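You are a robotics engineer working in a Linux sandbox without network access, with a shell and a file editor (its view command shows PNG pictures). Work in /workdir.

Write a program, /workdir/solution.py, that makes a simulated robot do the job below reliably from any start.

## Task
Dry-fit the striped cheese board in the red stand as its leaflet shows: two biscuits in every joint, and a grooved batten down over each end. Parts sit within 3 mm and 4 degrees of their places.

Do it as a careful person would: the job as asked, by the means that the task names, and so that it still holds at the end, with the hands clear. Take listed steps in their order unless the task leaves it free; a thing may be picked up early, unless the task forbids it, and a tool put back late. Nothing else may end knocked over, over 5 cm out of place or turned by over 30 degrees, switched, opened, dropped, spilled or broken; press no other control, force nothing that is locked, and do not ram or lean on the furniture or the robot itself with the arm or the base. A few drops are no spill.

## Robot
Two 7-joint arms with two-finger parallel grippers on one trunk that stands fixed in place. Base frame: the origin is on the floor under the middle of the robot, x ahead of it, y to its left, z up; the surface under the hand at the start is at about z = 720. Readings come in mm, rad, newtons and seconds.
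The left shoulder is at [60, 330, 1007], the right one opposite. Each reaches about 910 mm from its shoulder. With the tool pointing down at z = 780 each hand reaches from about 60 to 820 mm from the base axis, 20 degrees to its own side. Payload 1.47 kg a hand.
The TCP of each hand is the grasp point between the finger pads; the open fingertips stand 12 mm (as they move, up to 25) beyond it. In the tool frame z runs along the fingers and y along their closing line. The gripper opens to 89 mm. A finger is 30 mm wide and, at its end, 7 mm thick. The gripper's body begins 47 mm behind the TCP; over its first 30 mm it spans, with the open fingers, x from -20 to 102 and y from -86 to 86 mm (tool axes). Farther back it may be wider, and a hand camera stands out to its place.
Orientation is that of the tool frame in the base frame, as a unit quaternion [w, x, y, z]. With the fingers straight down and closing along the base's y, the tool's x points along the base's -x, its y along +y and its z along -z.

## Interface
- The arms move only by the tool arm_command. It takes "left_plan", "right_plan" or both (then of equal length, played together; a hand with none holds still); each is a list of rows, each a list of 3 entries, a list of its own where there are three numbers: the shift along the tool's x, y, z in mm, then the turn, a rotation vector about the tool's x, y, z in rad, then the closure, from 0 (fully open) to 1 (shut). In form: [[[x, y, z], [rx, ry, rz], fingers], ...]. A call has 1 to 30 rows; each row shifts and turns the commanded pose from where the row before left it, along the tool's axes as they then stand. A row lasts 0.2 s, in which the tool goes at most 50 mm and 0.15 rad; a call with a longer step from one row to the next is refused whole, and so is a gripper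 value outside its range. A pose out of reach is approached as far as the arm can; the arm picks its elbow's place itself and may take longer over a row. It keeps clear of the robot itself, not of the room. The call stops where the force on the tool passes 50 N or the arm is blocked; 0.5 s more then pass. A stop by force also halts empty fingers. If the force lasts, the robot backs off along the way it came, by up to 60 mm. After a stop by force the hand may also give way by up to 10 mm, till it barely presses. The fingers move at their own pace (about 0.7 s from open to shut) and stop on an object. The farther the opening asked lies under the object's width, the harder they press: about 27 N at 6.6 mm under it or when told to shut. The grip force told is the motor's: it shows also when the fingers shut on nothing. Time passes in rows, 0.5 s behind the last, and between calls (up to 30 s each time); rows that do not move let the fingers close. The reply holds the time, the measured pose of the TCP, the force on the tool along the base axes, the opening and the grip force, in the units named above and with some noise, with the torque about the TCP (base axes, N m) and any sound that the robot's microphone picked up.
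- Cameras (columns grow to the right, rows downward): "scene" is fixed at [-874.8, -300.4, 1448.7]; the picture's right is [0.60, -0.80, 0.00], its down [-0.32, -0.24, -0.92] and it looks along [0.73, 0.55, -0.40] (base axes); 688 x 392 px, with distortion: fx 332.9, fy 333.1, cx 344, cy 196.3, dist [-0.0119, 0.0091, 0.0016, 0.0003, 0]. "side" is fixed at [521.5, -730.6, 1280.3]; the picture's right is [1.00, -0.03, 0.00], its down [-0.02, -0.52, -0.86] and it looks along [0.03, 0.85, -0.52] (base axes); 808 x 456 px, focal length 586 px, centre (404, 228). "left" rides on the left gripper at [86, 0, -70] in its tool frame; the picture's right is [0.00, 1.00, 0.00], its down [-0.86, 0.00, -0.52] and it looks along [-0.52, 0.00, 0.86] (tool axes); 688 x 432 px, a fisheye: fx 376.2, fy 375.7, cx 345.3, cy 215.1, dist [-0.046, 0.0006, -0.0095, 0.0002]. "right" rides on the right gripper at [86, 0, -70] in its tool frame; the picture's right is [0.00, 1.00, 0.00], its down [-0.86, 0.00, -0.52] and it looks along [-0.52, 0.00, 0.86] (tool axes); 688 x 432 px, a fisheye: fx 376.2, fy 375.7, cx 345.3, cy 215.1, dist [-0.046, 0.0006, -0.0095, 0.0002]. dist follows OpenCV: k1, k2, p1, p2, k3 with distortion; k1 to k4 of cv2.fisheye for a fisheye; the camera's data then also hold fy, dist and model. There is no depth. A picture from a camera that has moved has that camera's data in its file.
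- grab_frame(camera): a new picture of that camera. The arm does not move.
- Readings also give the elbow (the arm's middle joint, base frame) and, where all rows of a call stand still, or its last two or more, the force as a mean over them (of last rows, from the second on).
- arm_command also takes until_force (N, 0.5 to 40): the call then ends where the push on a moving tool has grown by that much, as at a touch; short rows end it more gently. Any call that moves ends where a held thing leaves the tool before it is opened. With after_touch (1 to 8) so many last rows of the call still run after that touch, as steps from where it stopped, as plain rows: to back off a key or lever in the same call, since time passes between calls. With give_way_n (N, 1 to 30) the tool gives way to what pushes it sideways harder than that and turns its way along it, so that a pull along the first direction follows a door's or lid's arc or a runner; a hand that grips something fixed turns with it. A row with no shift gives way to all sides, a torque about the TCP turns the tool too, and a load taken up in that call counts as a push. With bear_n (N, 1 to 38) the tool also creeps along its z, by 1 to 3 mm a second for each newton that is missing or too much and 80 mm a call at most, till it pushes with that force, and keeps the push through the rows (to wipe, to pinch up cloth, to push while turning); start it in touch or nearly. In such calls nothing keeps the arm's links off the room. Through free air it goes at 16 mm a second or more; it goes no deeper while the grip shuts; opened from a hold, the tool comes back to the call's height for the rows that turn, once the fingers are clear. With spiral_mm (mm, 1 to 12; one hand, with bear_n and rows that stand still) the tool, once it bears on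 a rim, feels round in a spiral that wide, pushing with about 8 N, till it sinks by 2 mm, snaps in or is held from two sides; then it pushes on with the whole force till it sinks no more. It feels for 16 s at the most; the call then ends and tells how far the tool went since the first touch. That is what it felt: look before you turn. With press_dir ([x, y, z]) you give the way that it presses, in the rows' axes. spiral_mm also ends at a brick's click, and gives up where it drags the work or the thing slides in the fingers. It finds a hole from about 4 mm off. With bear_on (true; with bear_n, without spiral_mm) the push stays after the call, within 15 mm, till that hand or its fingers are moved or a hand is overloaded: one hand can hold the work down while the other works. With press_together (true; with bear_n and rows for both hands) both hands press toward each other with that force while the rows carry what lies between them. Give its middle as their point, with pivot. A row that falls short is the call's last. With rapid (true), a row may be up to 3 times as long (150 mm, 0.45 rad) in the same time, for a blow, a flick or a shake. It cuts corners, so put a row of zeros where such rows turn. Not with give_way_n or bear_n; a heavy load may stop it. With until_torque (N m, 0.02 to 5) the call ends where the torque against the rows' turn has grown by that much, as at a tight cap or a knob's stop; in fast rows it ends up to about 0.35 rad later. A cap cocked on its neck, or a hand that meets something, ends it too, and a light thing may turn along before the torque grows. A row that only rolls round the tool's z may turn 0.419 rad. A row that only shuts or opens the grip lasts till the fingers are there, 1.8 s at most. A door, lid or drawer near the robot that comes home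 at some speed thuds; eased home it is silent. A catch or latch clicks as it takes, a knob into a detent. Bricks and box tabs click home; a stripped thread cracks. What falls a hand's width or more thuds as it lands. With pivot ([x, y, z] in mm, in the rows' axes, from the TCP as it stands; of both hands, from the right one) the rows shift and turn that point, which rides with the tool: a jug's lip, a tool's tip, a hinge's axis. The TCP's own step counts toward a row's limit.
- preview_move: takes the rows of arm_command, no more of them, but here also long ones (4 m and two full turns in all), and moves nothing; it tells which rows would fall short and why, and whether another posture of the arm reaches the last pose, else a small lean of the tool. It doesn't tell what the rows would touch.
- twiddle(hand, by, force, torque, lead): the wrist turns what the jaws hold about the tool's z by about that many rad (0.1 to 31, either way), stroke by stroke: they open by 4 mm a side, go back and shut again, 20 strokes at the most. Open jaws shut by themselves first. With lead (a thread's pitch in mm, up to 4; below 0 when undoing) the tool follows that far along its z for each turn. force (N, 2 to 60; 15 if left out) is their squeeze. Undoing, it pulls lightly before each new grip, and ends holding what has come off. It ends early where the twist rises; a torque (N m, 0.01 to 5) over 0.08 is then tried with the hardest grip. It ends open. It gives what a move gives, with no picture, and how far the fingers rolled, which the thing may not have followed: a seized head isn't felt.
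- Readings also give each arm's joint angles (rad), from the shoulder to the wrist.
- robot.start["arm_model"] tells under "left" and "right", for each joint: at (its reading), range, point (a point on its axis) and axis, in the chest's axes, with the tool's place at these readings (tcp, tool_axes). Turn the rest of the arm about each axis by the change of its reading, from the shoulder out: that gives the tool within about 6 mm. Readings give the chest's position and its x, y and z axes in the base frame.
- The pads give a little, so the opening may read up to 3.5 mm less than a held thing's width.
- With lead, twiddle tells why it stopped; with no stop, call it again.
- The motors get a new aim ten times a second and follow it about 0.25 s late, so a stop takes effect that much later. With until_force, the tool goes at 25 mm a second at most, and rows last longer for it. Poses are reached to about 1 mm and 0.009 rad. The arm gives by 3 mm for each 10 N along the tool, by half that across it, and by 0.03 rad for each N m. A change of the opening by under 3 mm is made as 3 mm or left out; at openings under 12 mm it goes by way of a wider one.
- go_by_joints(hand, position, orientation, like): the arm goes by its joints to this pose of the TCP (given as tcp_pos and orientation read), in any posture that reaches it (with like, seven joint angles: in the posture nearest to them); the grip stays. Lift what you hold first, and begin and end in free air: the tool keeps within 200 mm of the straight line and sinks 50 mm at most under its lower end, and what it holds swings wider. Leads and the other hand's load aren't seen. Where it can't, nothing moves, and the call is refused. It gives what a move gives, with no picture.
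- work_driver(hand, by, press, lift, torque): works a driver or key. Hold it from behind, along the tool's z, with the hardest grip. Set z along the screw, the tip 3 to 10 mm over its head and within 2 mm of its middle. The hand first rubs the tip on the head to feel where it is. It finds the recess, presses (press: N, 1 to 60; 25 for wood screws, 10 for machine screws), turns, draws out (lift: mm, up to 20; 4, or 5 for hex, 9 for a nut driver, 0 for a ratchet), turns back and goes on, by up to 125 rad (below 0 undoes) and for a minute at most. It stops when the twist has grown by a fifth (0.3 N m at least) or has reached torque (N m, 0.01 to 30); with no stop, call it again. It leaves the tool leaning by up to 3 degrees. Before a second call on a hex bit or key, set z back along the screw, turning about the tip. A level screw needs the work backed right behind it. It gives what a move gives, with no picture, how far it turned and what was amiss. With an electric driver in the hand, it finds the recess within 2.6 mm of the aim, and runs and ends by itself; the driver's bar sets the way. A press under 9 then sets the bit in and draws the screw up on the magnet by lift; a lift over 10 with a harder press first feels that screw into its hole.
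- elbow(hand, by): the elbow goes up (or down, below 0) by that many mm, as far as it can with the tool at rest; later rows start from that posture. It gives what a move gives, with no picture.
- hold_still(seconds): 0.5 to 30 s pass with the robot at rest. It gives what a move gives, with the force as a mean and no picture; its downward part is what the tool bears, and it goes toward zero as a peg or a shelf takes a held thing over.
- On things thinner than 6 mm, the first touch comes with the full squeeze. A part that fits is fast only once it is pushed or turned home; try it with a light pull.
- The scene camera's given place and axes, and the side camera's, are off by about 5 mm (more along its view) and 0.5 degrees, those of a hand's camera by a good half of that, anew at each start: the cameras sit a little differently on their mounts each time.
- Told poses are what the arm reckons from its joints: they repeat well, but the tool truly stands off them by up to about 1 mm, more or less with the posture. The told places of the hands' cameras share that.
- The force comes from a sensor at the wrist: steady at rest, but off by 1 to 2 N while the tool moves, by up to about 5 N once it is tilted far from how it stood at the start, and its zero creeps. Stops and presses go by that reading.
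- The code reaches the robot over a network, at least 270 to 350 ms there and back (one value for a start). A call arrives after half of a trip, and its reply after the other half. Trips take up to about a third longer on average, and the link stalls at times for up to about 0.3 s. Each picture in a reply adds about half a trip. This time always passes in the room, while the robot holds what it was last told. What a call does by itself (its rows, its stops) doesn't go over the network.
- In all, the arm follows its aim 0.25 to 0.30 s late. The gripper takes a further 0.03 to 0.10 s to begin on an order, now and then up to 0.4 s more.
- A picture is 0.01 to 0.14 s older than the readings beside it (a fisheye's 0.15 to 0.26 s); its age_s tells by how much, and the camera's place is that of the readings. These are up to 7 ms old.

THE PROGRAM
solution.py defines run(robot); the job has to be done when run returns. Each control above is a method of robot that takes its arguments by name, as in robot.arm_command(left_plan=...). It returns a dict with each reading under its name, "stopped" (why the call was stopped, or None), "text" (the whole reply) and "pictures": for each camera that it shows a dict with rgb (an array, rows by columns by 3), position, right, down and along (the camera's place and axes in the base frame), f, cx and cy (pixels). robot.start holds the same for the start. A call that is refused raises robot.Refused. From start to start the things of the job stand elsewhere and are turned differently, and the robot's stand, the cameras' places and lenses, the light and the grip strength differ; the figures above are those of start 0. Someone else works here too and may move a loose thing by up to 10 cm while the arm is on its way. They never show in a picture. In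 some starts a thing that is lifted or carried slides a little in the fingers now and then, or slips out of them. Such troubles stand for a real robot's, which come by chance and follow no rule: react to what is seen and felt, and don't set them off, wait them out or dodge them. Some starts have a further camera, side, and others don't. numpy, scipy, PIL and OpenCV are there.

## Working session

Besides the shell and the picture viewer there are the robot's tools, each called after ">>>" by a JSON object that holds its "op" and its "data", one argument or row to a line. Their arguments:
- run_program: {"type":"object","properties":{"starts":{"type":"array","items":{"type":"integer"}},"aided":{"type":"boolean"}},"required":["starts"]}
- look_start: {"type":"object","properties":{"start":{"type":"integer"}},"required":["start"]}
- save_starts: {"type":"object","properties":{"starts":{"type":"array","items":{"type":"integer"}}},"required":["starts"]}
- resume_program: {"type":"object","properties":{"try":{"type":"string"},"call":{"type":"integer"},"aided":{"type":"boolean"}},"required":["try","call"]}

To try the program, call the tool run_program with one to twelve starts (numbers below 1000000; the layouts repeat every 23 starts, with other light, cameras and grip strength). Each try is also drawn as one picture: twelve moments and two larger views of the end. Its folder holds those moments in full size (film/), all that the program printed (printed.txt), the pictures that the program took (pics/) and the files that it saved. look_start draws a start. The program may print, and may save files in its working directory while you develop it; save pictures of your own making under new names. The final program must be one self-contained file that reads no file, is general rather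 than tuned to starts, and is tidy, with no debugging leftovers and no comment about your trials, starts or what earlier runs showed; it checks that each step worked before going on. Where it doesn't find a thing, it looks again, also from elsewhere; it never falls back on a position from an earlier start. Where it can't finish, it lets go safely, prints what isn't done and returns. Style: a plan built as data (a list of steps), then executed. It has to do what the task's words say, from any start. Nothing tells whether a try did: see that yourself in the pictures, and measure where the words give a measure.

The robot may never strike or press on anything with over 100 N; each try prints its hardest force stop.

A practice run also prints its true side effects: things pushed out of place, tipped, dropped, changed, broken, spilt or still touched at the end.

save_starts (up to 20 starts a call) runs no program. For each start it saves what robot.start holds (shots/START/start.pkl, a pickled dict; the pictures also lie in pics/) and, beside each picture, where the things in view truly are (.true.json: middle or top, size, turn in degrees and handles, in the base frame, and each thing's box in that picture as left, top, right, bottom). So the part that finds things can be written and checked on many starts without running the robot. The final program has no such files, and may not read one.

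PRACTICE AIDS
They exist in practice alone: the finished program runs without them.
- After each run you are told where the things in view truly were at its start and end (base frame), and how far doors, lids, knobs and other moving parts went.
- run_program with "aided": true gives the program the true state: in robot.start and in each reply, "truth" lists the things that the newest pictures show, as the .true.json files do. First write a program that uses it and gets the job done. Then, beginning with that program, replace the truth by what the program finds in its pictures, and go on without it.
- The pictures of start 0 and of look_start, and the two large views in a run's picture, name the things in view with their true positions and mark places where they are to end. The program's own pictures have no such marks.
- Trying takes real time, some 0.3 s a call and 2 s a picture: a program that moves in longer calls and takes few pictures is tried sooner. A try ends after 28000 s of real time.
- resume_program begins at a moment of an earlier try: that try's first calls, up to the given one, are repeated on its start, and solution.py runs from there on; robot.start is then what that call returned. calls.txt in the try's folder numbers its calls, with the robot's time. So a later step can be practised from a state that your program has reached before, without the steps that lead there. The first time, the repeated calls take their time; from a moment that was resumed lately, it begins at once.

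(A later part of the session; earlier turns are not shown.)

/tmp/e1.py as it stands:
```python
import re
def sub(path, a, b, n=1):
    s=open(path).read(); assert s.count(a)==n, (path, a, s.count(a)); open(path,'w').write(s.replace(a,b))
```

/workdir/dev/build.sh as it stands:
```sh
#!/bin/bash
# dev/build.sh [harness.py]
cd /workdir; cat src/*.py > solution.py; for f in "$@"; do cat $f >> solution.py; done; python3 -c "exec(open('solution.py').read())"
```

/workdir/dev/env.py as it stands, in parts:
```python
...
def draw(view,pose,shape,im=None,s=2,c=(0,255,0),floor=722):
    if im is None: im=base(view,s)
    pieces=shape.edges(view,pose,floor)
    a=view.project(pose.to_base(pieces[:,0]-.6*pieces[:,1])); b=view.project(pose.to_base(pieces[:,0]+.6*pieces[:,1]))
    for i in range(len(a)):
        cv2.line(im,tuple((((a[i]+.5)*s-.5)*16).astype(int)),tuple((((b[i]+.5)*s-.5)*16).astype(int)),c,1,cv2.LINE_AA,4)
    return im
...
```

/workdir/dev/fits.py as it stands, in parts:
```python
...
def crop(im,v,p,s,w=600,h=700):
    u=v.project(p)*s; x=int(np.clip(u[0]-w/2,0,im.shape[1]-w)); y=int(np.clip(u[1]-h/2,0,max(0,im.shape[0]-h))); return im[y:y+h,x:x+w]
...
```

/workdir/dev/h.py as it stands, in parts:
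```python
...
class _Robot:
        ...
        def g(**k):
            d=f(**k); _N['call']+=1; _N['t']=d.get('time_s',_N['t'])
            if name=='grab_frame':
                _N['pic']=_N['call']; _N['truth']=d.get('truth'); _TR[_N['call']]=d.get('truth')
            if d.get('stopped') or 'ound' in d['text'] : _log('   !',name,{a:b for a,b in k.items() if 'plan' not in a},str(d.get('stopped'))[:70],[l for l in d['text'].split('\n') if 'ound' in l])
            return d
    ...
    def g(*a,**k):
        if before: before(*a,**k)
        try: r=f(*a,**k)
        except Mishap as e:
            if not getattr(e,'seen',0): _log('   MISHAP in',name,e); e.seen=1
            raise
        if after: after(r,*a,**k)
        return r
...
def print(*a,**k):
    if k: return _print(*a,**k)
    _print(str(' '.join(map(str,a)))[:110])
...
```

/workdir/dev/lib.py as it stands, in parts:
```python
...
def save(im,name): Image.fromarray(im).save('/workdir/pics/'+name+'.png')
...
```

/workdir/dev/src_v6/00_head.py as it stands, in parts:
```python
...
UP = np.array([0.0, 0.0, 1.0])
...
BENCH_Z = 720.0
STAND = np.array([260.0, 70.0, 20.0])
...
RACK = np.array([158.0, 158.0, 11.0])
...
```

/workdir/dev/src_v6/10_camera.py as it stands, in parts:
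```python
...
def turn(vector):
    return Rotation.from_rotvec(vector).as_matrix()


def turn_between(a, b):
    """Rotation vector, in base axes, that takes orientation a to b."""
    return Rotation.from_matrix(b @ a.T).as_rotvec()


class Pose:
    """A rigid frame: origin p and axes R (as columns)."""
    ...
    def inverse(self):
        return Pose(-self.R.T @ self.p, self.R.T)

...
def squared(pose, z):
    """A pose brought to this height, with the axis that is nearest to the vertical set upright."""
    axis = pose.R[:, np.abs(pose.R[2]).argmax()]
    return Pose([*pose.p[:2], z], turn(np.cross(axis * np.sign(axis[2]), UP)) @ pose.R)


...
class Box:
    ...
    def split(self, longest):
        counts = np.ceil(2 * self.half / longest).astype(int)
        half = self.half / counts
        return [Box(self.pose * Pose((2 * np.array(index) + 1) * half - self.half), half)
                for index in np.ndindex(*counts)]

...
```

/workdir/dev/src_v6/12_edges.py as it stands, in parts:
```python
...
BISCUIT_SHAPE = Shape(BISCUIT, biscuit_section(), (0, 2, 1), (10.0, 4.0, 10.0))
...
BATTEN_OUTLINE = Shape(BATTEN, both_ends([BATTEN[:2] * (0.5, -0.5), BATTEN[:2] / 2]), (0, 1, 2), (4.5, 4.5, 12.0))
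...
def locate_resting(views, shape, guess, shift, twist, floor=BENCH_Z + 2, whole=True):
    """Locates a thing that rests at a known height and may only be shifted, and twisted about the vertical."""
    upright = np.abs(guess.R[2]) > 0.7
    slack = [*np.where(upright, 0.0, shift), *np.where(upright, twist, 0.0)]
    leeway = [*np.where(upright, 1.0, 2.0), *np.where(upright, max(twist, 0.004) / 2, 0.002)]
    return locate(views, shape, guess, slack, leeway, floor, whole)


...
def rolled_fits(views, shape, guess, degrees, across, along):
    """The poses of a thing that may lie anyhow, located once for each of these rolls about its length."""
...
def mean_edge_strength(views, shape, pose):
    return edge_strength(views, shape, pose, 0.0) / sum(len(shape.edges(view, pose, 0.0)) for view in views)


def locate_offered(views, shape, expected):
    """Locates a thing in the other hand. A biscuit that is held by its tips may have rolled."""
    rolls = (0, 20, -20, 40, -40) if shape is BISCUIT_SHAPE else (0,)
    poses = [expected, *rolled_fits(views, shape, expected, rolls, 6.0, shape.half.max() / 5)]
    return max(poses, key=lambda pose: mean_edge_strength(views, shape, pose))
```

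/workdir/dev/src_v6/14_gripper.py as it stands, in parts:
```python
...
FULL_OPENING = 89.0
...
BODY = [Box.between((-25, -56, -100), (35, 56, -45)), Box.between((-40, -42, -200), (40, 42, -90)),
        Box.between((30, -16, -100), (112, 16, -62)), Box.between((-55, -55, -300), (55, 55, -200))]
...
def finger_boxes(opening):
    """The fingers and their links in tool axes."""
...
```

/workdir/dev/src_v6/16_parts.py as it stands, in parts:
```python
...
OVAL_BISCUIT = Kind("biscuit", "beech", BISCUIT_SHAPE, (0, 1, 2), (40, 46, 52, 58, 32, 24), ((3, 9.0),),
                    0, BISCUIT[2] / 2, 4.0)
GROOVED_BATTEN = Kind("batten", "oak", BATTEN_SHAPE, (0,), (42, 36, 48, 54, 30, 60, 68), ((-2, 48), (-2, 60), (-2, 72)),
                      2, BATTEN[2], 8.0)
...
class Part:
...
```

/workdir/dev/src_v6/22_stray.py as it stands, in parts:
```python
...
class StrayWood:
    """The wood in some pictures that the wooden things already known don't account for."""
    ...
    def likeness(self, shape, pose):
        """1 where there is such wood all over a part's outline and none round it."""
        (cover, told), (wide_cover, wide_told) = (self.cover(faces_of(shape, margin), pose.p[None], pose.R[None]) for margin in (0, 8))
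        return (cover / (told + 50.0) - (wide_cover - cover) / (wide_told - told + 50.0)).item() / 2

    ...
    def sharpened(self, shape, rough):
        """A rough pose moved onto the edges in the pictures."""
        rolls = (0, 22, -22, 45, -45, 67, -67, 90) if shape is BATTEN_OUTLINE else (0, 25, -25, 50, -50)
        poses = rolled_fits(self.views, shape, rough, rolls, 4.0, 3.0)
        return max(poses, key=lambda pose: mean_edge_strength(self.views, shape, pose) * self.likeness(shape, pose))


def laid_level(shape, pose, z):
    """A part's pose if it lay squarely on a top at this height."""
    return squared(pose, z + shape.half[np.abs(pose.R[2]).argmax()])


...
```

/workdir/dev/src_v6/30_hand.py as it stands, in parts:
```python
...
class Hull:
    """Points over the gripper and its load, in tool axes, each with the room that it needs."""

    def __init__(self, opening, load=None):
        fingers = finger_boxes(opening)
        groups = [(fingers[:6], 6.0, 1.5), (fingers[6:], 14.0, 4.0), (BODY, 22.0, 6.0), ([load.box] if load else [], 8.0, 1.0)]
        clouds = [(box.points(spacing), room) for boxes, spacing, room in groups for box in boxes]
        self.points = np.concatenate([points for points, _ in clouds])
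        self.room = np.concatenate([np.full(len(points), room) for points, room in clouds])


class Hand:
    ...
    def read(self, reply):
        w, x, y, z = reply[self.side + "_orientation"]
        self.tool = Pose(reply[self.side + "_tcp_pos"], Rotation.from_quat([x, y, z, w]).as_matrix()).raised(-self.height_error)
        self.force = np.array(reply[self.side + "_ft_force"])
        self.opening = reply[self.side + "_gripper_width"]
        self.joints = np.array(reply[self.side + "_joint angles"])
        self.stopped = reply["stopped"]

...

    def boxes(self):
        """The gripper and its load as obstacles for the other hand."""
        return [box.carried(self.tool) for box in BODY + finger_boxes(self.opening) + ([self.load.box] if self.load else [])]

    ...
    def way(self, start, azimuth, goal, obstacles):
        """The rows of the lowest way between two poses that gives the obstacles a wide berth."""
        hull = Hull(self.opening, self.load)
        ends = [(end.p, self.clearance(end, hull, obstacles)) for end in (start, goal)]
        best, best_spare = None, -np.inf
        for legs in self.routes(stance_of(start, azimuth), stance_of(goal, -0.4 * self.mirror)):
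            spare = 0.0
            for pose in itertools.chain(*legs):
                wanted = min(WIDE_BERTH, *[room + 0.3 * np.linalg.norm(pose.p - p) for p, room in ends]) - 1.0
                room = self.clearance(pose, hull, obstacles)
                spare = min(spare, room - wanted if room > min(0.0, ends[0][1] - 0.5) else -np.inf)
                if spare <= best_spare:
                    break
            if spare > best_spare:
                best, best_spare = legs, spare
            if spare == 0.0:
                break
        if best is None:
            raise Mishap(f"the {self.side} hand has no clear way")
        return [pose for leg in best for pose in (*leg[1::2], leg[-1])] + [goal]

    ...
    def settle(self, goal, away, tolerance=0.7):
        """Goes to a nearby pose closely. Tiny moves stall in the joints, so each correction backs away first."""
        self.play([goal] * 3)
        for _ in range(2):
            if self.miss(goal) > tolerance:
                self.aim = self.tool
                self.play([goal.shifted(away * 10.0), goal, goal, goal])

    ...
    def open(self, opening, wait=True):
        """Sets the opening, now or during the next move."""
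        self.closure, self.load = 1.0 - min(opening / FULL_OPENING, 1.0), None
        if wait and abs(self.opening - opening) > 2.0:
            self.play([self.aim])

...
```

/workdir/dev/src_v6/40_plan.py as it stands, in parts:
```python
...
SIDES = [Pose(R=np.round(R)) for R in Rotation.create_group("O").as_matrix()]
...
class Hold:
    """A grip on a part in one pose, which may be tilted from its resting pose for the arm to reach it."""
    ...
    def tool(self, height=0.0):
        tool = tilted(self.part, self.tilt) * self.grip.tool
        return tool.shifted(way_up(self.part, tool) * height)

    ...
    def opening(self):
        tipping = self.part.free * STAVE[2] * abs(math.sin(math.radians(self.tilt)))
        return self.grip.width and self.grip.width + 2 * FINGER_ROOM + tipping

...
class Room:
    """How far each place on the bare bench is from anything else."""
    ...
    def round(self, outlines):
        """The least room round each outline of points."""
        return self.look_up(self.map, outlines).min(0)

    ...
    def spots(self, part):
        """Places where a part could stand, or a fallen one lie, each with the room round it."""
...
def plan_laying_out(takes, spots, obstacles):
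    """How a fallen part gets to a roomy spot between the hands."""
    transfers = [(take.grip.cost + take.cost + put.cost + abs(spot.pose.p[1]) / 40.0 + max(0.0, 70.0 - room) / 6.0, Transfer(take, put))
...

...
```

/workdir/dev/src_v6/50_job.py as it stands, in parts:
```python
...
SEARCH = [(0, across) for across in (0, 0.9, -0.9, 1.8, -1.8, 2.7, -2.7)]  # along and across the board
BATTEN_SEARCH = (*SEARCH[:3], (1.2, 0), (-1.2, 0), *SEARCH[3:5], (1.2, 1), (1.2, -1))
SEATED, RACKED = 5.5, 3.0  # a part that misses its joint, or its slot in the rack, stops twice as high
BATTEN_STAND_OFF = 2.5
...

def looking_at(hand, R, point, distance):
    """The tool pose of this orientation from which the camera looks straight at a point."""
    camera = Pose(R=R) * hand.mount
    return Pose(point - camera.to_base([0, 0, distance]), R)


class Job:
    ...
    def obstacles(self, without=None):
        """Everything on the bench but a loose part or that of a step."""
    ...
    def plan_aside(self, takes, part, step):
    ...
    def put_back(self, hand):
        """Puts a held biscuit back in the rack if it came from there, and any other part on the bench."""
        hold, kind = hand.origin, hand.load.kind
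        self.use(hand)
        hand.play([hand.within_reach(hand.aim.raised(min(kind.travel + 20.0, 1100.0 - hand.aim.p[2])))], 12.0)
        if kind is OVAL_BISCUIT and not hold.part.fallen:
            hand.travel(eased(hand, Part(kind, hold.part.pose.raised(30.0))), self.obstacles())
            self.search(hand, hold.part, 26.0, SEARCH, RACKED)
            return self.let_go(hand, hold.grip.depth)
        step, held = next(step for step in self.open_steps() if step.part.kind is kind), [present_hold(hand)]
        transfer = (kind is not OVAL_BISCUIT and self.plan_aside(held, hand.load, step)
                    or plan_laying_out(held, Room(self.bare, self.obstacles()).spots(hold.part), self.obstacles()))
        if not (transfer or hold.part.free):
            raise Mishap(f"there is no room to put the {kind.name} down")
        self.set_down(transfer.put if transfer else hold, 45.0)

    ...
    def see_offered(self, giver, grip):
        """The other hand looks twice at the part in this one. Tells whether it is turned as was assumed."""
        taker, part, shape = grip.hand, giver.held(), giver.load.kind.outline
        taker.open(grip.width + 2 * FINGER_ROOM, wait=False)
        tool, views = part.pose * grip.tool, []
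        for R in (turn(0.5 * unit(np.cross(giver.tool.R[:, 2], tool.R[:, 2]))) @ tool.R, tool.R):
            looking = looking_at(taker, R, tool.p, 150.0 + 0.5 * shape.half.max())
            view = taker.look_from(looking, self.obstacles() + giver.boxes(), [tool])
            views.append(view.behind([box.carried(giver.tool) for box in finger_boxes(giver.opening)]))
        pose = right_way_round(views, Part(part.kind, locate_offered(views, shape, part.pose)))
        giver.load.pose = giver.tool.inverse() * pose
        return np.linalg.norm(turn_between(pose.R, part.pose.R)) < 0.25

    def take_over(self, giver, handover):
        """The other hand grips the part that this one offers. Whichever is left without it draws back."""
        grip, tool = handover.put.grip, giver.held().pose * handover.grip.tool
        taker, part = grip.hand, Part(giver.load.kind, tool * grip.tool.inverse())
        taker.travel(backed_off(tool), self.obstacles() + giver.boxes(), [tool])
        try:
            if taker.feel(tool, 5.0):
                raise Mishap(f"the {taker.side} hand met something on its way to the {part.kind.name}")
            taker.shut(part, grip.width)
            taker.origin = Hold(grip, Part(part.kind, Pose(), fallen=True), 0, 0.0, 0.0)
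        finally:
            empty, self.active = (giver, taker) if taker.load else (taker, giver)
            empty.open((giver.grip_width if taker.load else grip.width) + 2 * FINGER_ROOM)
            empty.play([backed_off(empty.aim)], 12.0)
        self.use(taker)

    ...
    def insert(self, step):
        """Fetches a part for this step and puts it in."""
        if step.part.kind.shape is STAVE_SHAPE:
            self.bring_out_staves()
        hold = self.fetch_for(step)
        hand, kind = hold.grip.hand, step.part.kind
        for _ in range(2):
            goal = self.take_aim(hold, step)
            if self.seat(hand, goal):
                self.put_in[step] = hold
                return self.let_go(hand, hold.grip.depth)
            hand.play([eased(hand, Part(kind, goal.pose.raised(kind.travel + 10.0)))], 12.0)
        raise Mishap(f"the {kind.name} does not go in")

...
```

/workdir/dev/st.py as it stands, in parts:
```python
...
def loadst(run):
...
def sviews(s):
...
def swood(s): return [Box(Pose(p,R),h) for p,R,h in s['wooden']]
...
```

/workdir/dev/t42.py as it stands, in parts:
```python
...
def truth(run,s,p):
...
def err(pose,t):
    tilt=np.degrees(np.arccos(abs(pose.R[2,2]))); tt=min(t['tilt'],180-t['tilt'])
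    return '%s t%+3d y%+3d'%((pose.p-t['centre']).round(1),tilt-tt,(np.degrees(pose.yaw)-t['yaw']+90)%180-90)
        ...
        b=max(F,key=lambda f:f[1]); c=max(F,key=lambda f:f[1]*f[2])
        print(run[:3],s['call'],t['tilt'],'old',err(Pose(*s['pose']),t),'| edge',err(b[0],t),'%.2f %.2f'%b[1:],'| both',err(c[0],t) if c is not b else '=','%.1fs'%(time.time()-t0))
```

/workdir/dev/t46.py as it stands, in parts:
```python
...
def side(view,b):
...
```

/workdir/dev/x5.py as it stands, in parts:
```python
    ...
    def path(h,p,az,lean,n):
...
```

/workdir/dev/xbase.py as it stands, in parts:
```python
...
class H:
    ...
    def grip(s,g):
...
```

```bash
cd /workdir; grep -n "def squared" -A8 src/10_camera.py; cat > dev/t51.py <<'EOF'
exec(open('/workdir/dev/t42.py').read().split("if __name__=='__main__':\n  np")[0])
np.set_printoptions(precision=1,suppress=True)
SH['batten']=BATTEN_OUTLINE
def levels(w,shape,rough):
    along=shape.half==shape.half.max()
    for z,roll in itertools.product(BENCH_Z+np.array([0.0,RACK[2],STAND[2]]),(0,math.pi/2)):
        level=laid_level(shape,rough*Pose(R=turn(along*roll)),z)
        if abs(level.p[2]-rough.p[2])<8:
            level=squared(locate_resting(w.views,shape,level,6.0,0.08,z+1)[0],level.p[2])
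            yield squared(locate_resting(w.views,shape,level,2.0,0.02,z+1)[0],level.p[2])
runs=sorted(os.path.basename(os.path.dirname(f)) for f in glob.glob('/workdir/runs/0[12]*/strays.pkl'))
for run in runs[int(sys.argv[1])::2]:
    last=None
    try: S=loadst(run)
    except Exception as e: continue
    for s in S:
        if s['tag']!='sharp' or len(s['views'])<3: continue
        t=truth(run,s,s['pose'][0])
        if t is None or t['centre']==last or np.linalg.norm(t['centre']-s['pose'][0])>20: continue
        last=t['centre']; w=StrayWood(sviews(s),swood(s)); shape=SH[s['shape']]; g=Pose(*s['guess'])
        sc=lambda p:mean_edge_strength(w.views,shape,p)*w.likeness(shape,p)
        a=w.sharpened(shape,g); L=list(levels(w,shape,g)); b=max(L,key=sc) if L else None
        print(run[1:3],run[9:],s['call'],s['shape'][:3],'T',t['tilt'],'g%.2f'%sc(g),'|',err(a,t),'%.2f'%sc(a),'|',b and err(b,t),b and '%.2f'%sc(b),flush=True)
EOF
(python3 dev/t51.py 0 > /tmp/a.txt 2>&1 & python3 dev/t51.py 1 > /tmp/b.txt 2>&1; wait); cat /tmp/a.txt /tmp/b.txt | sed -E 's/ +/ /g; s/\[ /[/g'
```

```text
57:def squared(pose, z):
58-    """A pose brought to this height, with the axis that is nearest to the vertical set upright."""
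59-    axis = pose.R[:, np.abs(pose.R[2]).argmax()]
60-    return Pose([*pose.p[:2], z], turn(np.cross(axis * np.sign(axis[2]), UP)) @ pose.R)
61-
62-
63-@dataclass
64-class Box:
65-    pose: Pose
20 1 95 bis T 0 g2.42 | [0.4 -0.3 -1.2] t +1 y +0 2.44 | [0.5 -0.2 0.5] t +0 y +0 2.42
20 1 115 bis T 0 g2.49 | [-0.2 -0.5 0.1] t +1 y +0 2.51 | [-0.3 -0.6 0.5] t +0 y +0 2.54
20 1 163 bis T 0 g2.44 | [-0.3 0.3 0.5] t +1 y +0 2.49 | [-0.3 0.3 0.5] t +0 y +0 2.49
20 6 57 sta T 90 g2.21 | [0.2 1.2 0.4] t +0 y +0 2.17 | [0.2 1.2 0. ] t +0 y +0 2.15
20 6 107 sta T 90 g2.13 | [0.6 1. 0.2] t +0 y +0 2.24 | [0.6 0.9 0. ] t +0 y +0 2.21
20 6 154 sta T 90 g2.11 | [0.3 0.8 -0.1] t +0 y +0 2.23 | [0.4 0.8 0. ] t +0 y +0 2.25
20 6 263 sta T 90 g1.98 | [-0.2 0.6 0.7] t +0 y +0 2.21 | [-0.2 0.6 0. ] t +0 y +0 2.20
21 4 78 sta T 90 g2.38 | [0.9 -0.5 -0.4] t +0 y +0 2.43 | [0.9 -0.5 0. ] t +0 y +0 2.40
21 4 144 bis T 0 g1.86 | [-1. 0.3 -0.3] t +0 y +0 2.38 | [-0.9 0.3 -0.5] t +0 y +0 2.40
21 4 191 bis T 90 g2.95 | [0.6 -0.4 -0.6] t -3 y +0 2.96 | [0.3 0. 0. ] t +0 y +0 3.01
21 4 240 bis T 90 g2.94 | [-0.8 -0.1 -1.5] t +0 y +0 2.89 | [-0.8 -0.1 0. ] t +0 y +0 2.96
21 4 287 bis T 90 g2.83 | [0.2 -0.7 -0.8] t -1 y +0 2.77 | [0.2 -0.6 0. ] t +0 y +0 2.90
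21 4 340 bis T 90 g2.90 | [-0.3 -0.3 -1. ] t +0 y +0 2.86 | [-0.4 -0.2 0. ] t +0 y +0 2.93
21 4 388 bis T 90 g2.86 | [-0. -0.6 -1.2] t +0 y +0 2.83 | [-0.1 -0.5 0. ] t +0 y +0 2.93
23 2 238 bat T 90 g0.88 | [0.1 0.2 -0.4] t +0 y +4 1.99 | [0.1 0.2 -1. ] t +0 y+30 2.00
23 2 259 bat T 90 g1.85 | [-0.2 0. -1. ] t +0 y+34 2.71 | [-0.2 0.1 0. ] t +0 y+13 2.72
23 2 355 bat T 90 g1.59 | [0.3 -0.1 -1.1] t +0 y-88 3.15 | [0.3 -0.1 0. ] t +0 y -5 3.18
23 2 369 bat T 90 g1.26 | [0.3 -0.6 -0.7] t +0 y +0 2.56 | [0.3 -0.6 0. ] t +0 y +0 2.56
23 2 386 bat T 90 g1.13 | [-0.3 -0.4 -0.6] t +0 y +0 2.39 | [-0.3 -0.4 0. ] t +0 y +0 2.40
23 8 61 bat T 105 g1.61 | [0. 0.4 -0.4] t +0 y +0 2.23 | [0.1 0.6 -1. ] t+14 y +2 1.09
23 8 81 bat T 90 g1.13 | [-0.9 -0.1 -0.9] t +0 y-64 3.00 | [-0.9 -0.2 0. ] t +0 y-13 2.94
24 2 59 bat T 90 g2.73 | [-0. 0.2 -0.9] t +0 y +0 3.12 | [0. 0.3 0. ] t +0 y +0 3.11
24 2 136 bat T 90 g0.20 | [-1.3 5. -7.1] t -8 y+85 0.22 | [-0.6 2. 0. ] t +0 y+18 0.22
24 8 100 bat T 90 g2.38 | [-0.8 1.1 -0. ] t +0 y +0 3.27 | [-0.7 1. 0. ] t +0 y +0 3.24
<string>:10: RuntimeWarning: invalid value encountered in arccos
Traceback (most recent call last):
 File "/workdir/dev/t51.py", line 23, in <module>
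 print(run[1:3],run[9:],s['call'],s['shape'][:3],'T',t['tilt'],'g%.2f'%sc(g),'|',err(a,t),'%.2f'%sc(a),'|',b and err(b,t),b and '%.2f'%sc(b),flush=True)
 ~~~^^^^^
 File "<string>", line 11, in err
ValueError: cannot convert float NaN to integer
```

```bash
cd /workdir; sed -i 's/np.arccos(abs(pose.R\[2,2\]))/np.arccos(min(1,abs(pose.R[2,2])))/' dev/t42.py; cat > /tmp/d.py <<'EOF'
exec(open('/workdir/dev/t51.py').read().split('runs=sorted')[0])
s=[s for s in loadst('024_start2') if s['call']==136 and s['tag']=='sharp'][0]
w=StrayWood(sviews(s),swood(s)); shape=BATTEN_OUTLINE; g=Pose(*s['guess']); print(g.p,g.R.round(2))
T=Pose([779,-50,733],turn(UP*np.radians(4))@turn([0,np.pi/2,0]))
for p in [g,T,*levels(w,shape,g)]: print(p.p,p.R[2],'%.2f %.2f'%(mean_edge_strength(w.views,shape,p),w.likeness(shape,p)))
ims=[]
for v,m in zip(w.views,w.maps):
    a=crop(draw(v,T,shape,s=1,floor=0),v,T.p,1,340,300); b=crop(np.repeat(((m+1)*127).astype(np.uint8)[...,None],3,2),v,T.p,1,340,300); ims.append(np.vstack([a,b]))
save(hst(ims),'a'); print([(b.pose.p,b.half) for b in swood(s)][-3:])
EOF
python3 /tmp/d.py
```

```text
[777.4 -48.1 729.5] [[-0.2 -1.  -0.1]
 [ 0.1  0.  -1. ]
 [ 1.  -0.2  0.1]]
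[777.4 -48.1 729.5] [ 1.  -0.2  0.1] 0.19 1.07
[779. -50. 733.] [-1.  0.  0.] 0.22 0.23
[778.4 -48.  733. ] [ 1.  0. -0.] 0.36 0.62
[773.2 -49.1 729. ] [ 0. -1.  0.] 0.34 0.43
[(array([592. , -94. , 737.3]), array([28. ,  2. , 11.5])), (array([725.7,  -2. , 813. ]), array([13.,  9., 85.])), (array([ 765., -211.,  733.]), array([77., 25., 13.]))]
```

View /workdir/pics/a.png

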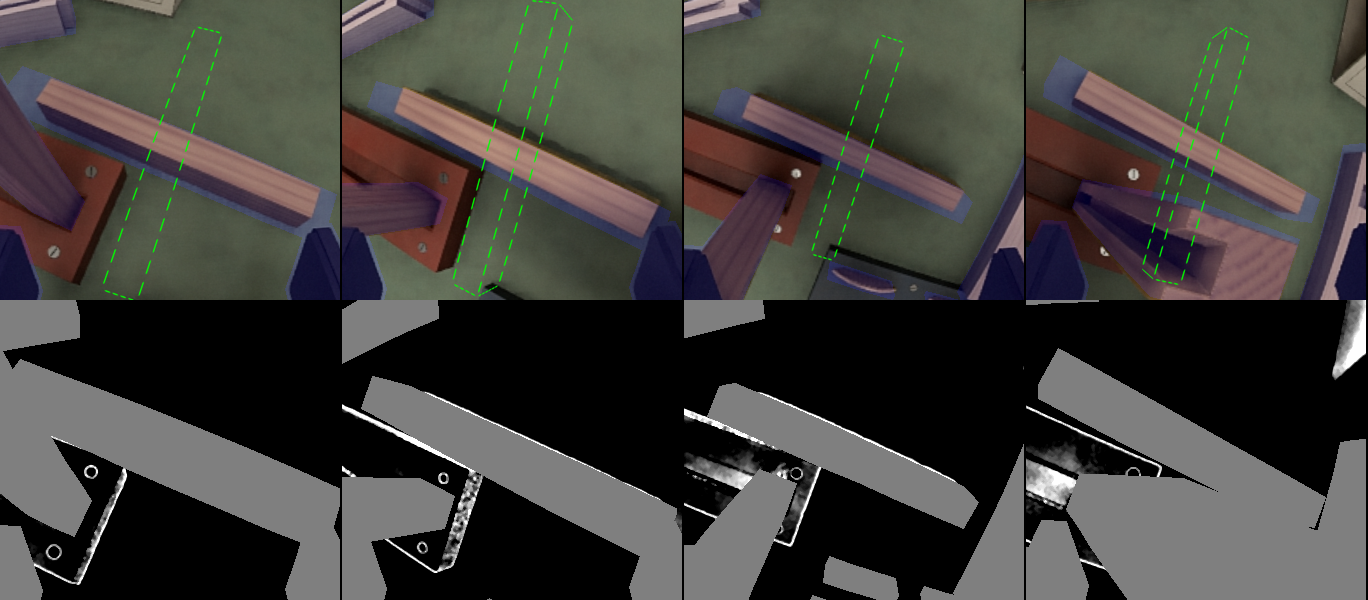

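```bash
cd /workdir; cat > /tmp/e2.py <<'EOF'
exec(open('/tmp/e1.py').read())
sub('src/30_hand.py','''    """Points over the gripper and its load, in tool axes, each with the room that it needs."""

    def __init__(self, opening, load=None):
        fingers = finger_boxes(opening)
        groups = [(fingers[:6], 6.0, 1.5), (fingers[6:], 14.0, 4.0), (BODY, 22.0, 6.0), ([load.box] if load else [], 8.0, 1.0)]
''','''    """Points over the gripper, at one opening or several, and its load, in tool axes, each with the room that it needs."""

    def __init__(self, openings, load=None):
        groups = [(BODY, 22.0, 6.0), ([load.box] if load else [], 8.0, 1.0)]
        for fingers in map(finger_boxes, np.atleast_1d(openings)):
            groups += [(fingers[:6], 6.0, 1.5), (fingers[6:], 14.0, 4.0)]
''')
sub('src/30_hand.py','''    def boxes(self):
''','''    def hull(self):
        """The gripper as it travels. Nothing may get between empty fingers, which may still be opening."""
        widest = max(self.opening, (1.0 - self.closure) * FULL_OPENING)
        return Hull(self.opening if self.load else np.arange(widest, -1.0, -44.0), self.load)

    def boxes(self):
''')
sub('src/30_hand.py','''        hull = Hull(self.opening, self.load)
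''','''        hull = self.hull()
''',2)
sub('src/12_edges.py','''    """Locates a thing in the other hand. A biscuit that is held by its tips may have rolled."""
    rolls = (0, 20, -20, 40, -40) if shape is BISCUIT_SHAPE else (0,)
    poses = [expected, *rolled_fits(views, shape, expected, rolls, 6.0, shape.half.max() / 5)]
''','''    """Locates a thing in the other hand. A biscuit that is held by its tips may have rolled, a long part slid."""
    rolls, shares = ((0, 20, -20, 40, -40), (0,)) if shape is BISCUIT_SHAPE else ((0,), (0, 0.35, -0.35, 0.7, -0.7))
    guesses = [expected * Pose(share * shape.half * (shape.half > 50)) for share in shares]
    poses = [expected, *[pose for guess in guesses for pose in rolled_fits(views, shape, guess, rolls, 6.0, shape.half.max() / 5)]]
''')
sub('src/50_job.py','''Tells whether it is turned as was assumed."""''','''Tells whether it is about where it was assumed to be."""''')
sub('src/50_job.py','''        return np.linalg.norm(turn_between(pose.R, part.pose.R)) < 0.25
''','''        return np.linalg.norm(turn_between(pose.R, part.pose.R)) < 0.25 and np.linalg.norm(pose.p - part.pose.p) < 12.0
''')
sub('src/50_job.py','''BATTEN_SEARCH = (*SEARCH[:3], (1.2, 0), (-1.2, 0), *SEARCH[3:5], (1.2, 1), (1.2, -1))
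''','''BATTEN_SEARCH = [(0.4, 0), (1.8, 0), (0.4, 0.9), (0.4, -0.9), (1.8, 1), (1.8, -1), (3.0, 0), (-1.0, 0), (0.4, 1.8), (0.4, -1.8)]
''')
sub('src/50_job.py','''        """Fetches a part for this step and puts it in."""
''','''        """Fetches a part for this step and puts it in. A batten that has met something needs a new grip."""
''')
sub('src/50_job.py','''        for _ in range(2):
            goal = self.take_aim''','''        for _ in range(1 if kind is GROOVED_BATTEN else 2):
            goal = self.take_aim''')
sub('src/50_job.py','''        transfer = (kind is not OVAL_BISCUIT and self.plan_aside(held, hand.load, step)
                    or plan_laying_out(held, Room(self.bare, self.obstacles()).spots(hold.part), self.obstacles()))
        if not (transfer or hold.part.free):
''','''        transfer = (kind is not OVAL_BISCUIT and self.plan_aside(held, hand.load, step)
                    or plan_laying_out(held, Room(self.bare, self.obstacles()).spots(as_lying(hand.load)), self.obstacles()))
        if not transfer and (hold.part.fallen or not hold.part.free):
''')
sub('src/50_job.py','''def looking_at(''','''def as_lying(load):
    """A held part turned to lie lengthwise under the tool."""
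    flat = [side for side in SIDES if side.R[2, load.kind.shape.half.argmax()] == 0]
    return Part(load.kind, min(flat, key=lambda side: (side * load.pose.inverse()).R[2, 2]), True, True)


def looking_at(''')
sub('src/50_job.py','''            taker.origin = Hold(grip, Part(part.kind, Pose(), fallen=True), 0, 0.0, 0.0)
''','''            taker.origin = replace(giver.origin, grip=grip)
''')
EOF
python3 /tmp/e2.py; dev/build.sh; cat > dev/t52.py <<'EOF'
exec(open('/workdir/dev/t42.py').read().split("if __name__=='__main__':\n  np")[0])
np.set_printoptions(precision=1,suppress=True)
SH['batten']=BATTEN_OUTLINE
runs=sorted(os.path.basename(os.path.dirname(f)) for f in glob.glob('/workdir/runs/0[12]*/strays.pkl'))
for run in runs:
    try: S=loadst(run)
    except Exception as e: continue
    for s in S:
        if s['tag']!='offer': continue
        t=truth(run,s,s['pose'][0]); t0=time.time()
        a=locate_offered(sviews(s),SH[s['shape']],Pose(*s['guess']))
        print(run[1:3],run[9:],s['call'],s['shape'][:3],t and (s['pose'][0]-t['centre']).round(1),'|',t and (a.p-t['centre']).round(1),'%.0fs'%(time.time()-t0),flush=True)
EOF
python3 dev/t52.py | sed -E 's/ +/ /g; s/\[ /[/g'; bash dev/all.sh | grep -v "^The board" | cut -c1-100 | tr '\n' ';'
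```

```text
21 4 87 sta [-0.8 -0.1 0.5] | [-0.8 -0.1 0.5] 2s
21 4 153 bis [-1.9 -2.6 1.8] | [1.2 7.2 2.3] 1s
21 4 201 bis [-1.2 -0.8 -1. ] | [-1. -1. -1.1] 2s
21 4 249 bis [-1.6 -0.9 -0.9] | [-1.6 -0.9 -0.8] 1s
21 4 305 bis [1.7 -1.7 -0.5] | [-1.4 0.3 0.3] 1s
21 4 350 bis [-0.7 -0.5 0.3] | [1.5 -1.8 0.1] 1s
21 4 406 bis [-0.3 -0.2 0.5] | [-0.4 -1.6 -1.3] 1s
21 6 77 sta [0.7 0.2 -0.7] | [0.8 0.2 -0.7] 2s
21 6 166 bis [-0.6 -0.7 1. ] | [-0.7 -0.6 1. ] 1s
21 6 220 bis [0.1 -0.2 0.1] | [0.2 0.1 0.1] 1s
21 6 274 bis [-0.7 0.3 0.7] | [-0.7 0.6 0.7] 1s
21 6 328 bis [-0.1 -2.6 -0.6] | [-0. -2.5 -0.6] 1s
23 2 397 bat [0.7 -1.2 -1.5] | [0.2 -0.8 -1.6] 2s
23 2 403 bat [1.7 0.3 -1.6] | [1.6 -0.5 -1.3] 2s
23 7 70 bat [-0.6 0.3 -1.9] | [-0.7 0.4 -1.7] 2s
23 9 127 bat [0.8 -0.3 -0.1] | [0.3 0. 0.2] 2s
24 2 69 bat [0.1 0.6 -0.2] | [0.1 0.6 -0.2] 2s
24 2 185 bat [-129.6 6. -5.9] | [-141.2 11.8 16.3] 2s
24 7 91 bat [46.9 13. -46.4] | [-0.5 -0.5 -0.7] 2s
24 8 111 bat [-0.2 0.1 -0.1] | [-0.2 0.1 -0.1] 2s
24 8 121 bat [-1.3 -0.1 -0.9] | [-1.3 -0.1 -0.9] 2s
24 9 74 bat [-1.2 -0.3 -0.9] | [-1.2 -0.3 -0.9] 2s
24 9 359 bat [-0.1 -0.8 -0.5] | [-0.1 -0.8 -0.5] 2s
0 t 487 cpu 9 Jr-0.1 Pbat[570.   0.]-119 Jl-0.1;1 t 471 cpu 8 Jr-0.1 Jl-0.1 Jl-0.1 Jr-0.1 Pbat[570.   0.]-119;2 t 497 cpu 8 Jl-0.1 Jr-0.1 Jr-0.1 Jl-0.1 Jl-0.1 Pbat[570.  40.]59;3 t 495 cpu 9 Jr-0.1 Jr-0.1 Jr-0.1 Jl-0.1 Jr-0.1 Jr-0.1 Pbat[570.  20.]-119;4 t 486 cpu 8 Jr-0.1 Jr-0.1 Pbat[570.  40.]59 Jl-0.1 Jr-0.1;5 t 476 cpu 8 Jl0.7 Jr-0.1 Pbat[570.  -0.]-119;6 t 489 cpu 9 Jr-0.1 Jl-0.1 Jr-0.1 Pbat[570.   0.]-119;7 t 479 cpu 8 Jr-0.1 Jl-0.1 Pbat[570.  40.]59;8 t 492 cpu 8 Jr-0.1 Jl-0.1 Jr-0.1 Pbat[570. -50.]-119;9 t 466 cpu 8 Jr-0.1 Pbat[570.  -0.]-119;10 t 507 cpu 9 Pche[600. -30.]60 Jr-0.1 Jr-0.1 Jr-0.1 Jl-0.1 Pbat[570.  -0.]-119;11 t 469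 cpu 8 Jr-0.1 Jr-0.1 Jr-0.1 Jr-0.1 Jr-0.1 Pbat[570.  -0.]-119;12 t 485 cpu 8 Jl-0.1 Jr-0.1 Pbat[570.   0.]-119;13 t 480 cpu 8 Jr-0.1 Jr-0.1 Pbat[570.  -0.]-119;14 t 491 cpu 8 Jr-0.1 Jl-0.1 Pbat[570.  -0.]-119;15 t 468 cpu 8 Pche[530. 210.]90 Pbat[570.  30.]59;16 t 478 cpu 8 Jr-0.1 Pbat[570.  40.]59 Jl-0.1;17 t 473 cpu 8 Jr-0.1 Pbat[570.  10.]-119;18 t 475 cpu 8 Jr-0.1 Pbat[570.  -0.]-119;19 t 542 cpu 10 Jl-0.1 Jr-0.1 Jr-0.1 Jl-0.1 Jl-0.1 Pbat[610. -80.]89 Jr-0.1 Pbat[640.   0.]29 Jl-0.1;20 t 482 cpu 8 Jr-0.1 Jl-0.1 Jl-0.1 Pbat[570.  10.]-119;21 t 497 cpu 9 Pche[610.  30.]60 Jl-0.1 Jr-0.1 Pbat[570.  -0.]-119;22 t 484 cpu 9 Jl-0.1 Jl-0.1 Jl-0.1 Jr-0.1 Pbat[570.   0.]-119;
```

```bash
cd /workdir; dev/build.sh dev/h.py
```

```text
(no output)
```

>>> {"op": "run_program", "data": {
  "starts": [12,24,29,33]
}}

```text
start 12: the program ran to its end; ended at 1189 s after 540 calls; force stops 0; side effects: none; picture: runs/025_start12/film.png
truly, at the start (base frame, mm): tongued walnut stave middle [610.0, 97.0, 737.0], turned 78.0 degrees; tongued maple stave middle [690.0, 356.0, 737.0], turned -5.0 degrees; tongued cherry stave middle [759.0, 156.0, 737.0], turned -171.0 degrees; tongued maple stave middle [722.0, 249.0, 737.0], turned -10.0 degrees; tongued walnut stave middle [695.0, 301.0, 737.0], turned -1.0 degrees; oval beech biscuit middle [549.0, -196.0, 737.0], turned -90.0 degrees; oval beech biscuit middle [593.0, -196.0, 737.0], turned -90.0 degrees; oval beech biscuit middle [637.0, -196.0, 737.0], turned -90.0 degrees; oval beech biscuit middle [681.0, -196.0, 737.0], turned -90.0 degrees; oval beech biscuit middle [549.0, -284.0, 737.0], turned -90.0 degrees; oval beech biscuit middle [593.0, -284.0, 737.0], turned -90.0 degrees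; oval beech biscuit middle [637.0, -284.0, 737.0], turned -90.0 degrees; oval beech biscuit middle [681.0, -284.0, 737.0], turned -90.0 degrees; grooved oak batten middle [730.0, -310.0, 811.0], turned -90.0 degrees; grooved oak batten middle [800.0, -310.0, 811.0], turned -90.0 degrees
truly, at the end (base frame, mm): tongued walnut stave middle [725.0, 0.0, 745.0], turned 90.0 degrees; tongued maple stave middle [690.0, 356.0, 737.0], turned -5.0 degrees; tongued cherry stave middle [726.0, -1.0, 813.0], turned 90.0 degrees; tongued maple stave middle [726.0, -1.0, 779.0], turned -90.0 degrees; tongued walnut stave middle [695.0, 301.0, 737.0], turned -1.0 degrees; oval beech biscuit middle [549.0, -196.0, 737.0], turned -90.0 degrees; oval beech biscuit middle [726.0, 48.0, 829.0], turned -90.0 degrees; oval beech biscuit middle [726.0, -48.0, 795.0], turned 90.0 degrees; oval beech biscuit middle [725.0, -48.0, 761.0], turned 90.0 degrees; oval beech biscuit middle [549.0, -284.0, 737.0], turned -90.0 degrees; oval beech biscuit middle [709.0, -78.0, 751.0], turned -89.0 degrees; grooved oak batten middle [730.0, -310.0, 811.0], turned -90.0 degrees; grooved oak batten middle [800.0, -310.0, 811.0], turned -90.0 degrees; brown mailer left inner wall middle [625.0, -604.0, 721.0], turned to 0.0 degrees (shut 90.0, open 0.0); brown mailer left wall top middle [625.0, -630.0, 721.0], turned to -0.0 degrees (shut 90.0, open 0.0); brown mailer left outer wall middle [625.0, -657.0, 721.0], turned to -0.0 degrees (shut 90.0, open 0.0)
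truly, parts that move: brown mailer left inner wall turns from 90 (shut) to 0 (open) degrees: 0 at the start, 0 to 0 on the way, 0 at the end; brown mailer left wall top turns from 90 (shut) to 0 (open) degrees: -0 at the start, -0 to -0 on the way, -0 at the end; brown mailer left outer wall turns from 90 (shut) to 0 (open) degrees: -0 at the start, -0 to -0 on the way, -0 at the end; brown mailer left front ear turns from 90 (shut) to 0 (open) degrees: -0 at the start, -0 to -0 on the way, -0 at the end
fit right biscuit of joint 2: the biscuit has left the right hand
fit right biscuit of joint 2: the right hand did not get the biscuit (opening 0.0)
fit right biscuit of joint 2: the biscuit is not where it was seen
fit right biscuit of joint 2: the biscuit has left the right hand
fit right biscuit of joint 3: the biscuit has left the right hand
fit right biscuit of joint 3: no hand can pick the fallen biscuit up
fit right biscuit of joint 3: no hand can pick the fallen biscuit up
fit right biscuit of joint 3: no hand can pick the fallen biscuit up
fit right biscuit of joint 3: no hand can pick the fallen biscuit up
fit right biscuit of joint 3: no hand can pick the fallen biscuit up
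fit right biscuit of joint 3: no hand can pick the fallen biscuit up
fit right biscuit of joint 3: no hand can pick the fallen biscuit up
Not done: fit right biscuit of joint 3; fit stave 4, the maple stave; fit left biscuit of joint 4; fit right b
calls 540 t 1188.5

start 24: the program ran to its end; ended at 620 s after 331 calls; force stops 0; side effects: none; picture: runs/025_start24/film.png
truly, at the start (base frame, mm): tongued walnut stave middle [799.0, 2.0, 737.0], turned 96.0 degrees; tongued maple stave middle [618.0, 210.0, 737.0], turned 177.0 degrees; tongued cherry stave middle [594.0, -41.0, 737.0], turned -108.0 degrees; tongued maple stave middle [505.0, -53.0, 737.0], turned -95.0 degrees; tongued walnut stave middle [764.0, 288.0, 737.0], turned 12.0 degrees; oval beech biscuit middle [549.0, -246.0, 737.0], turned -90.0 degrees; oval beech biscuit middle [593.0, -246.0, 737.0], turned -90.0 degrees; oval beech biscuit middle [637.0, -246.0, 737.0], turned -90.0 degrees; oval beech biscuit middle [681.0, -246.0, 737.0], turned -90.0 degrees; oval beech biscuit middle [549.0, -334.0, 737.0], turned -90.0 degrees; oval beech biscuit middle [593.0, -334.0, 737.0], turned -90.0 degrees; oval beech biscuit middle [637.0, -334.0, 737.0], turned -90.0 degrees; oval beech biscuit middle [681.0, -334.0, 737.0], turned -90.0 degrees; grooved oak batten middle [730.0, -360.0, 811.0], turned -90.0 degrees; grooved oak batten middle [800.0, -360.0, 811.0], turned -90.0 degrees
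truly, at the end (base frame, mm): tongued walnut stave middle [725.0, -51.0, 745.0], turned 90.0 degrees; tongued maple stave middle [725.0, -51.0, 779.0], turned 90.0 degrees; tongued cherry stave middle [725.0, -51.0, 813.0], turned -90.0 degrees; tongued maple stave middle [725.0, -51.0, 847.0], turned -90.0 degrees; tongued walnut stave middle [725.0, -51.0, 881.0], turned -90.0 degrees; grooved oak batten middle [725.0, -154.0, 813.0], turned -90.0 degrees; grooved oak batten middle [725.0, 52.0, 813.0], turned 90.0 degrees; brown mailer left inner wall middle [625.0, -654.0, 721.0], turned to 0.0 degrees (shut 90.0, open 0.0); brown mailer left wall top middle [625.0, -680.0, 721.0], turned to -0.0 degrees (shut 90.0, open 0.0); brown mailer left outer wall middle [625.0, -707.0, 721.0], turned to -0.0 degrees (shut 90.0, open 0.0); brown mailer left front ear middle [551.0, -713.0, 721.0], turned to -0.0 degrees (shut 90.0, open 0.0); brown mailer left back ear middle [699.0, -713.0, 721.0], turned to 0.0 degrees (shut 90.0, open 0.0); brown mailer left lid wing middle [776.0, -726.0, 721.0], turned to 0.0 degrees (shut 90.0, open 0.0)
truly, parts that move: brown mailer left inner wall turns from 90 (shut) to 0 (open) degrees: 0 at the start, 0 to 0 on the way, 0 at the end; brown mailer left wall top turns from 90 (shut) to 0 (open) degrees: -0 at the start, -0 to -0 on the way, -0 at the end; brown mailer left outer wall turns from 90 (shut) to 0 (open) degrees: -0 at the start, -0 to -0 on the way, -0 at the end; brown mailer left front ear turns from 90 (shut) to 0 (open) degrees: -0 at the start, -0 to -0 on the way, -0 at the end; brown mailer left back ear turns from 90 (shut) to 0 (open) degrees: 0 at the start, 0 to 0 on the way, 0 at the end; brown mailer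 left lid wing turns from 90 (shut) to 0 (open) degrees: 0 at the start, 0 to 0 on the way, 0 at the end
fit stave 4, the maple stave: the maple stave is not where it was seen
The board is dry-fitted.
calls 330 t 619.9

start 29: the program ran to its end; ended at 1020 s after 488 calls; force stops 0; side effects: none; picture: runs/025_start29/film.png
truly, at the start (base frame, mm): tongued walnut stave middle [706.0, 269.0, 737.0], turned -3.0 degrees; tongued maple stave middle [603.0, 357.0, 737.0], turned -3.0 degrees; tongued cherry stave middle [807.0, 41.0, 737.0], turned 102.0 degrees; tongued maple stave middle [632.0, 137.0, 737.0], turned 71.0 degrees; tongued walnut stave middle [685.0, 313.0, 737.0], turned 3.0 degrees; oval beech biscuit middle [549.0, -196.0, 737.0], turned -90.0 degrees; oval beech biscuit middle [593.0, -196.0, 737.0], turned -90.0 degrees; oval beech biscuit middle [637.0, -196.0, 737.0], turned -90.0 degrees; oval beech biscuit middle [681.0, -196.0, 737.0], turned -90.0 degrees; oval beech biscuit middle [549.0, -284.0, 737.0], turned -90.0 degrees; oval beech biscuit middle [593.0, -284.0, 737.0], turned -90.0 degrees; oval beech biscuit middle [637.0, -284.0, 737.0], turned -90.0 degrees; oval beech biscuit middle [681.0, -284.0, 737.0], turned -90.0 degrees; grooved oak batten middle [730.0, -310.0, 811.0], turned -90.0 degrees; grooved oak batten middle [800.0, -310.0, 811.0], turned -90.0 degrees; brown mailer left inner wall middle [625.0, -604.0, 721.0], turned to 0.0 degrees (shut 90.0, open 0.0)
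truly, at the end (base frame, mm): tongued walnut stave middle [725.0, 0.0, 745.0], turned -90.0 degrees; tongued maple stave middle [725.0, 1.0, 847.0], turned -89.0 degrees; tongued cherry stave middle [725.0, 2.0, 813.0], turned 91.0 degrees; tongued maple stave middle [725.0, -1.0, 779.0], turned 91.0 degrees; tongued walnut stave middle [685.0, 313.0, 737.0], turned 3.0 degrees; oval beech biscuit middle [549.0, -196.0, 737.0], turned -90.0 degrees; oval beech biscuit middle [591.0, 0.0, 722.0], turned -165.0 degrees; grooved oak batten middle [730.0, -310.0, 811.0], turned -90.0 degrees; grooved oak batten middle [800.0, -310.0, 811.0], turned -90.0 degrees; brown mailer left inner wall middle [625.0, -604.0, 721.0], turned to 0.0 degrees (shut 90.0, open 0.0); brown mailer left wall top middle [625.0, -630.0, 721.0], turned to -0.0 degrees (shut 90.0, open 0.0); brown mailer left outer wall middle [625.0, -657.0, 721.0], turned to -0.0 degrees (shut 90.0, open 0.0); brown mailer left front ear middle [551.0, -663.0, 721.0], turned to -0.0 degrees (shut 90.0, open 0.0); brown mailer left back ear middle [699.0, -663.0, 721.0], turned to 0.0 degrees (shut 90.0, open 0.0); brown mailer left lid wing middle [776.0, -676.0, 721.0], turned to 0.0 degrees (shut 90.0, open 0.0); brown mailer front wall middle [550.0, -770.0, 721.0], turned to 0.0 degrees (shut 90.0, open 0.0)
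truly, parts that move: brown mailer left inner wall turns from 90 (shut) to 0 (open) degrees: 0 at the start, 0 to 0 on the way, 0 at the end; brown mailer left wall top turns from 90 (shut) to 0 (open) degrees: -0 at the start, -0 to -0 on the way, -0 at the end; brown mailer left outer wall turns from 90 (shut) to 0 (open) degrees: -0 at the start, -0 to -0 on the way, -0 at the end; brown mailer left front ear turns from 90 (shut) to 0 (open) degrees: -0 at the start, -0 to -0 on the way, -0 at the end; brown mailer left back ear turns from 90 (shut) to 0 (open) degrees: 0 at the start, 0 to 0 on the way, 0 at the end; brown mailer left lid wing turns from 90 (shut) to 0 (open) degrees: 0 at the start, 0 to 0 on the way, 0 at the end; brown mailer front wall turns from 90 (shut) to 0 (open) degrees: 0 at the start, 0 to 0 on the way, 0 at the end
fit stave 1, the slotted walnut stave: the slotted walnut stave is not where it was seen
fit left biscuit of joint 4: the biscuit has left the right hand
fit left biscuit of joint 4: the right hand did not get the biscuit (opening 0.0)
fit left biscuit of joint 4: the biscuit is not where it was seen
fit left biscuit of joint 4: the right hand did not get the biscuit (opening 0.0)
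fit left biscuit of joint 4: the biscuit is not where it was seen
fit left biscuit of joint 4: no hand can pick the fallen biscuit up
fit left biscuit of joint 4: no hand can pick the fallen biscuit up
fit left biscuit of joint 4: no hand can pick the fallen biscuit up
Not done: fit left biscuit of joint 4; fit right biscuit of joint 4; fit stave 5, the plain walnut stave; fit 
calls 488 t 1019.5

start 33: the program ran to its end; ended at 792 s after 393 calls; force stops 0; side effects: none; picture: runs/025_start33/film.png
truly, at the start (base frame, mm): 
truly, at the end (base frame, mm): tongued walnut stave middle [725.0, 0.0, 745.0], turned 90.0 degrees; tongued maple stave middle [725.0, 0.0, 779.0], turned 90.0 degrees; tongued cherry stave middle [725.0, 0.0, 813.0], turned 90.0 degrees; tongued maple stave middle [725.0, 0.0, 847.0], turned 90.0 degrees; tongued walnut stave middle [725.0, -1.0, 881.0], turned -90.0 degrees; grooved oak batten middle [725.0, -104.0, 813.0], turned -90.0 degrees; grooved oak batten middle [725.0, 103.0, 813.0], turned 90.0 degrees; brown mailer left inner wall middle [625.0, -604.0, 721.0], turned to 0.0 degrees (shut 90.0, open 0.0); brown mailer left wall top middle [625.0, -630.0, 721.0], turned to -0.0 degrees (shut 90.0, open 0.0); brown mailer left outer wall middle [625.0, -657.0, 721.0], turned to -0.0 degrees (shut 90.0, open 0.0); brown mailer left front ear middle [551.0, -663.0, 721.0], turned to -0.0 degrees (shut 90.0, open 0.0); brown mailer left back ear middle [699.0, -663.0, 721.0], turned to 0.0 degrees (shut 90.0, open 0.0); brown mailer left lid wing middle [776.0, -676.0, 721.0], turned to 0.0 degrees (shut 90.0, open 0.0); brown mailer front wall middle [550.0, -770.0, 721.0], turned to 0.0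 degrees (shut 90.0, open 0.0); brown mailer middle [625.0, -770.0, 721.0], turned -90.0 degrees; mailer leaflet middle [982.0, -460.0, 853.0], turned -90.0 degrees
truly, parts that move: brown mailer left inner wall turns from 90 (shut) to 0 (open) degrees: 0 at the start, 0 to 0 on the way, 0 at the end; brown mailer left wall top turns from 90 (shut) to 0 (open) degrees: -0 at the start, -0 to -0 on the way, -0 at the end; brown mailer left outer wall turns from 90 (shut) to 0 (open) degrees: -0 at the start, -0 to -0 on the way, -0 at the end; brown mailer left front ear turns from 90 (shut) to 0 (open) degrees: -0 at the start, -0 to -0 on the way, -0 at the end; brown mailer left back ear turns from 90 (shut) to 0 (open) degrees: 0 at the start, 0 to 0 on the way, 0 at the end; brown mailer left lid wing turns from 90 (shut) to 0 (open) degrees: 0 at the start, 0 to 0 on the way, 0 at the end; brown mailer front wall turns from 90 (shut) to 0 (open) degrees: 0 at the start, 0 to 0 on the way, 0 at the end
fit stave 3, the cherry stave: the cherry stave has left the right hand
fit left biscuit of joint 3: the biscuit has left the right hand
The board is dry-fitted.
calls 393 t 792.2
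```

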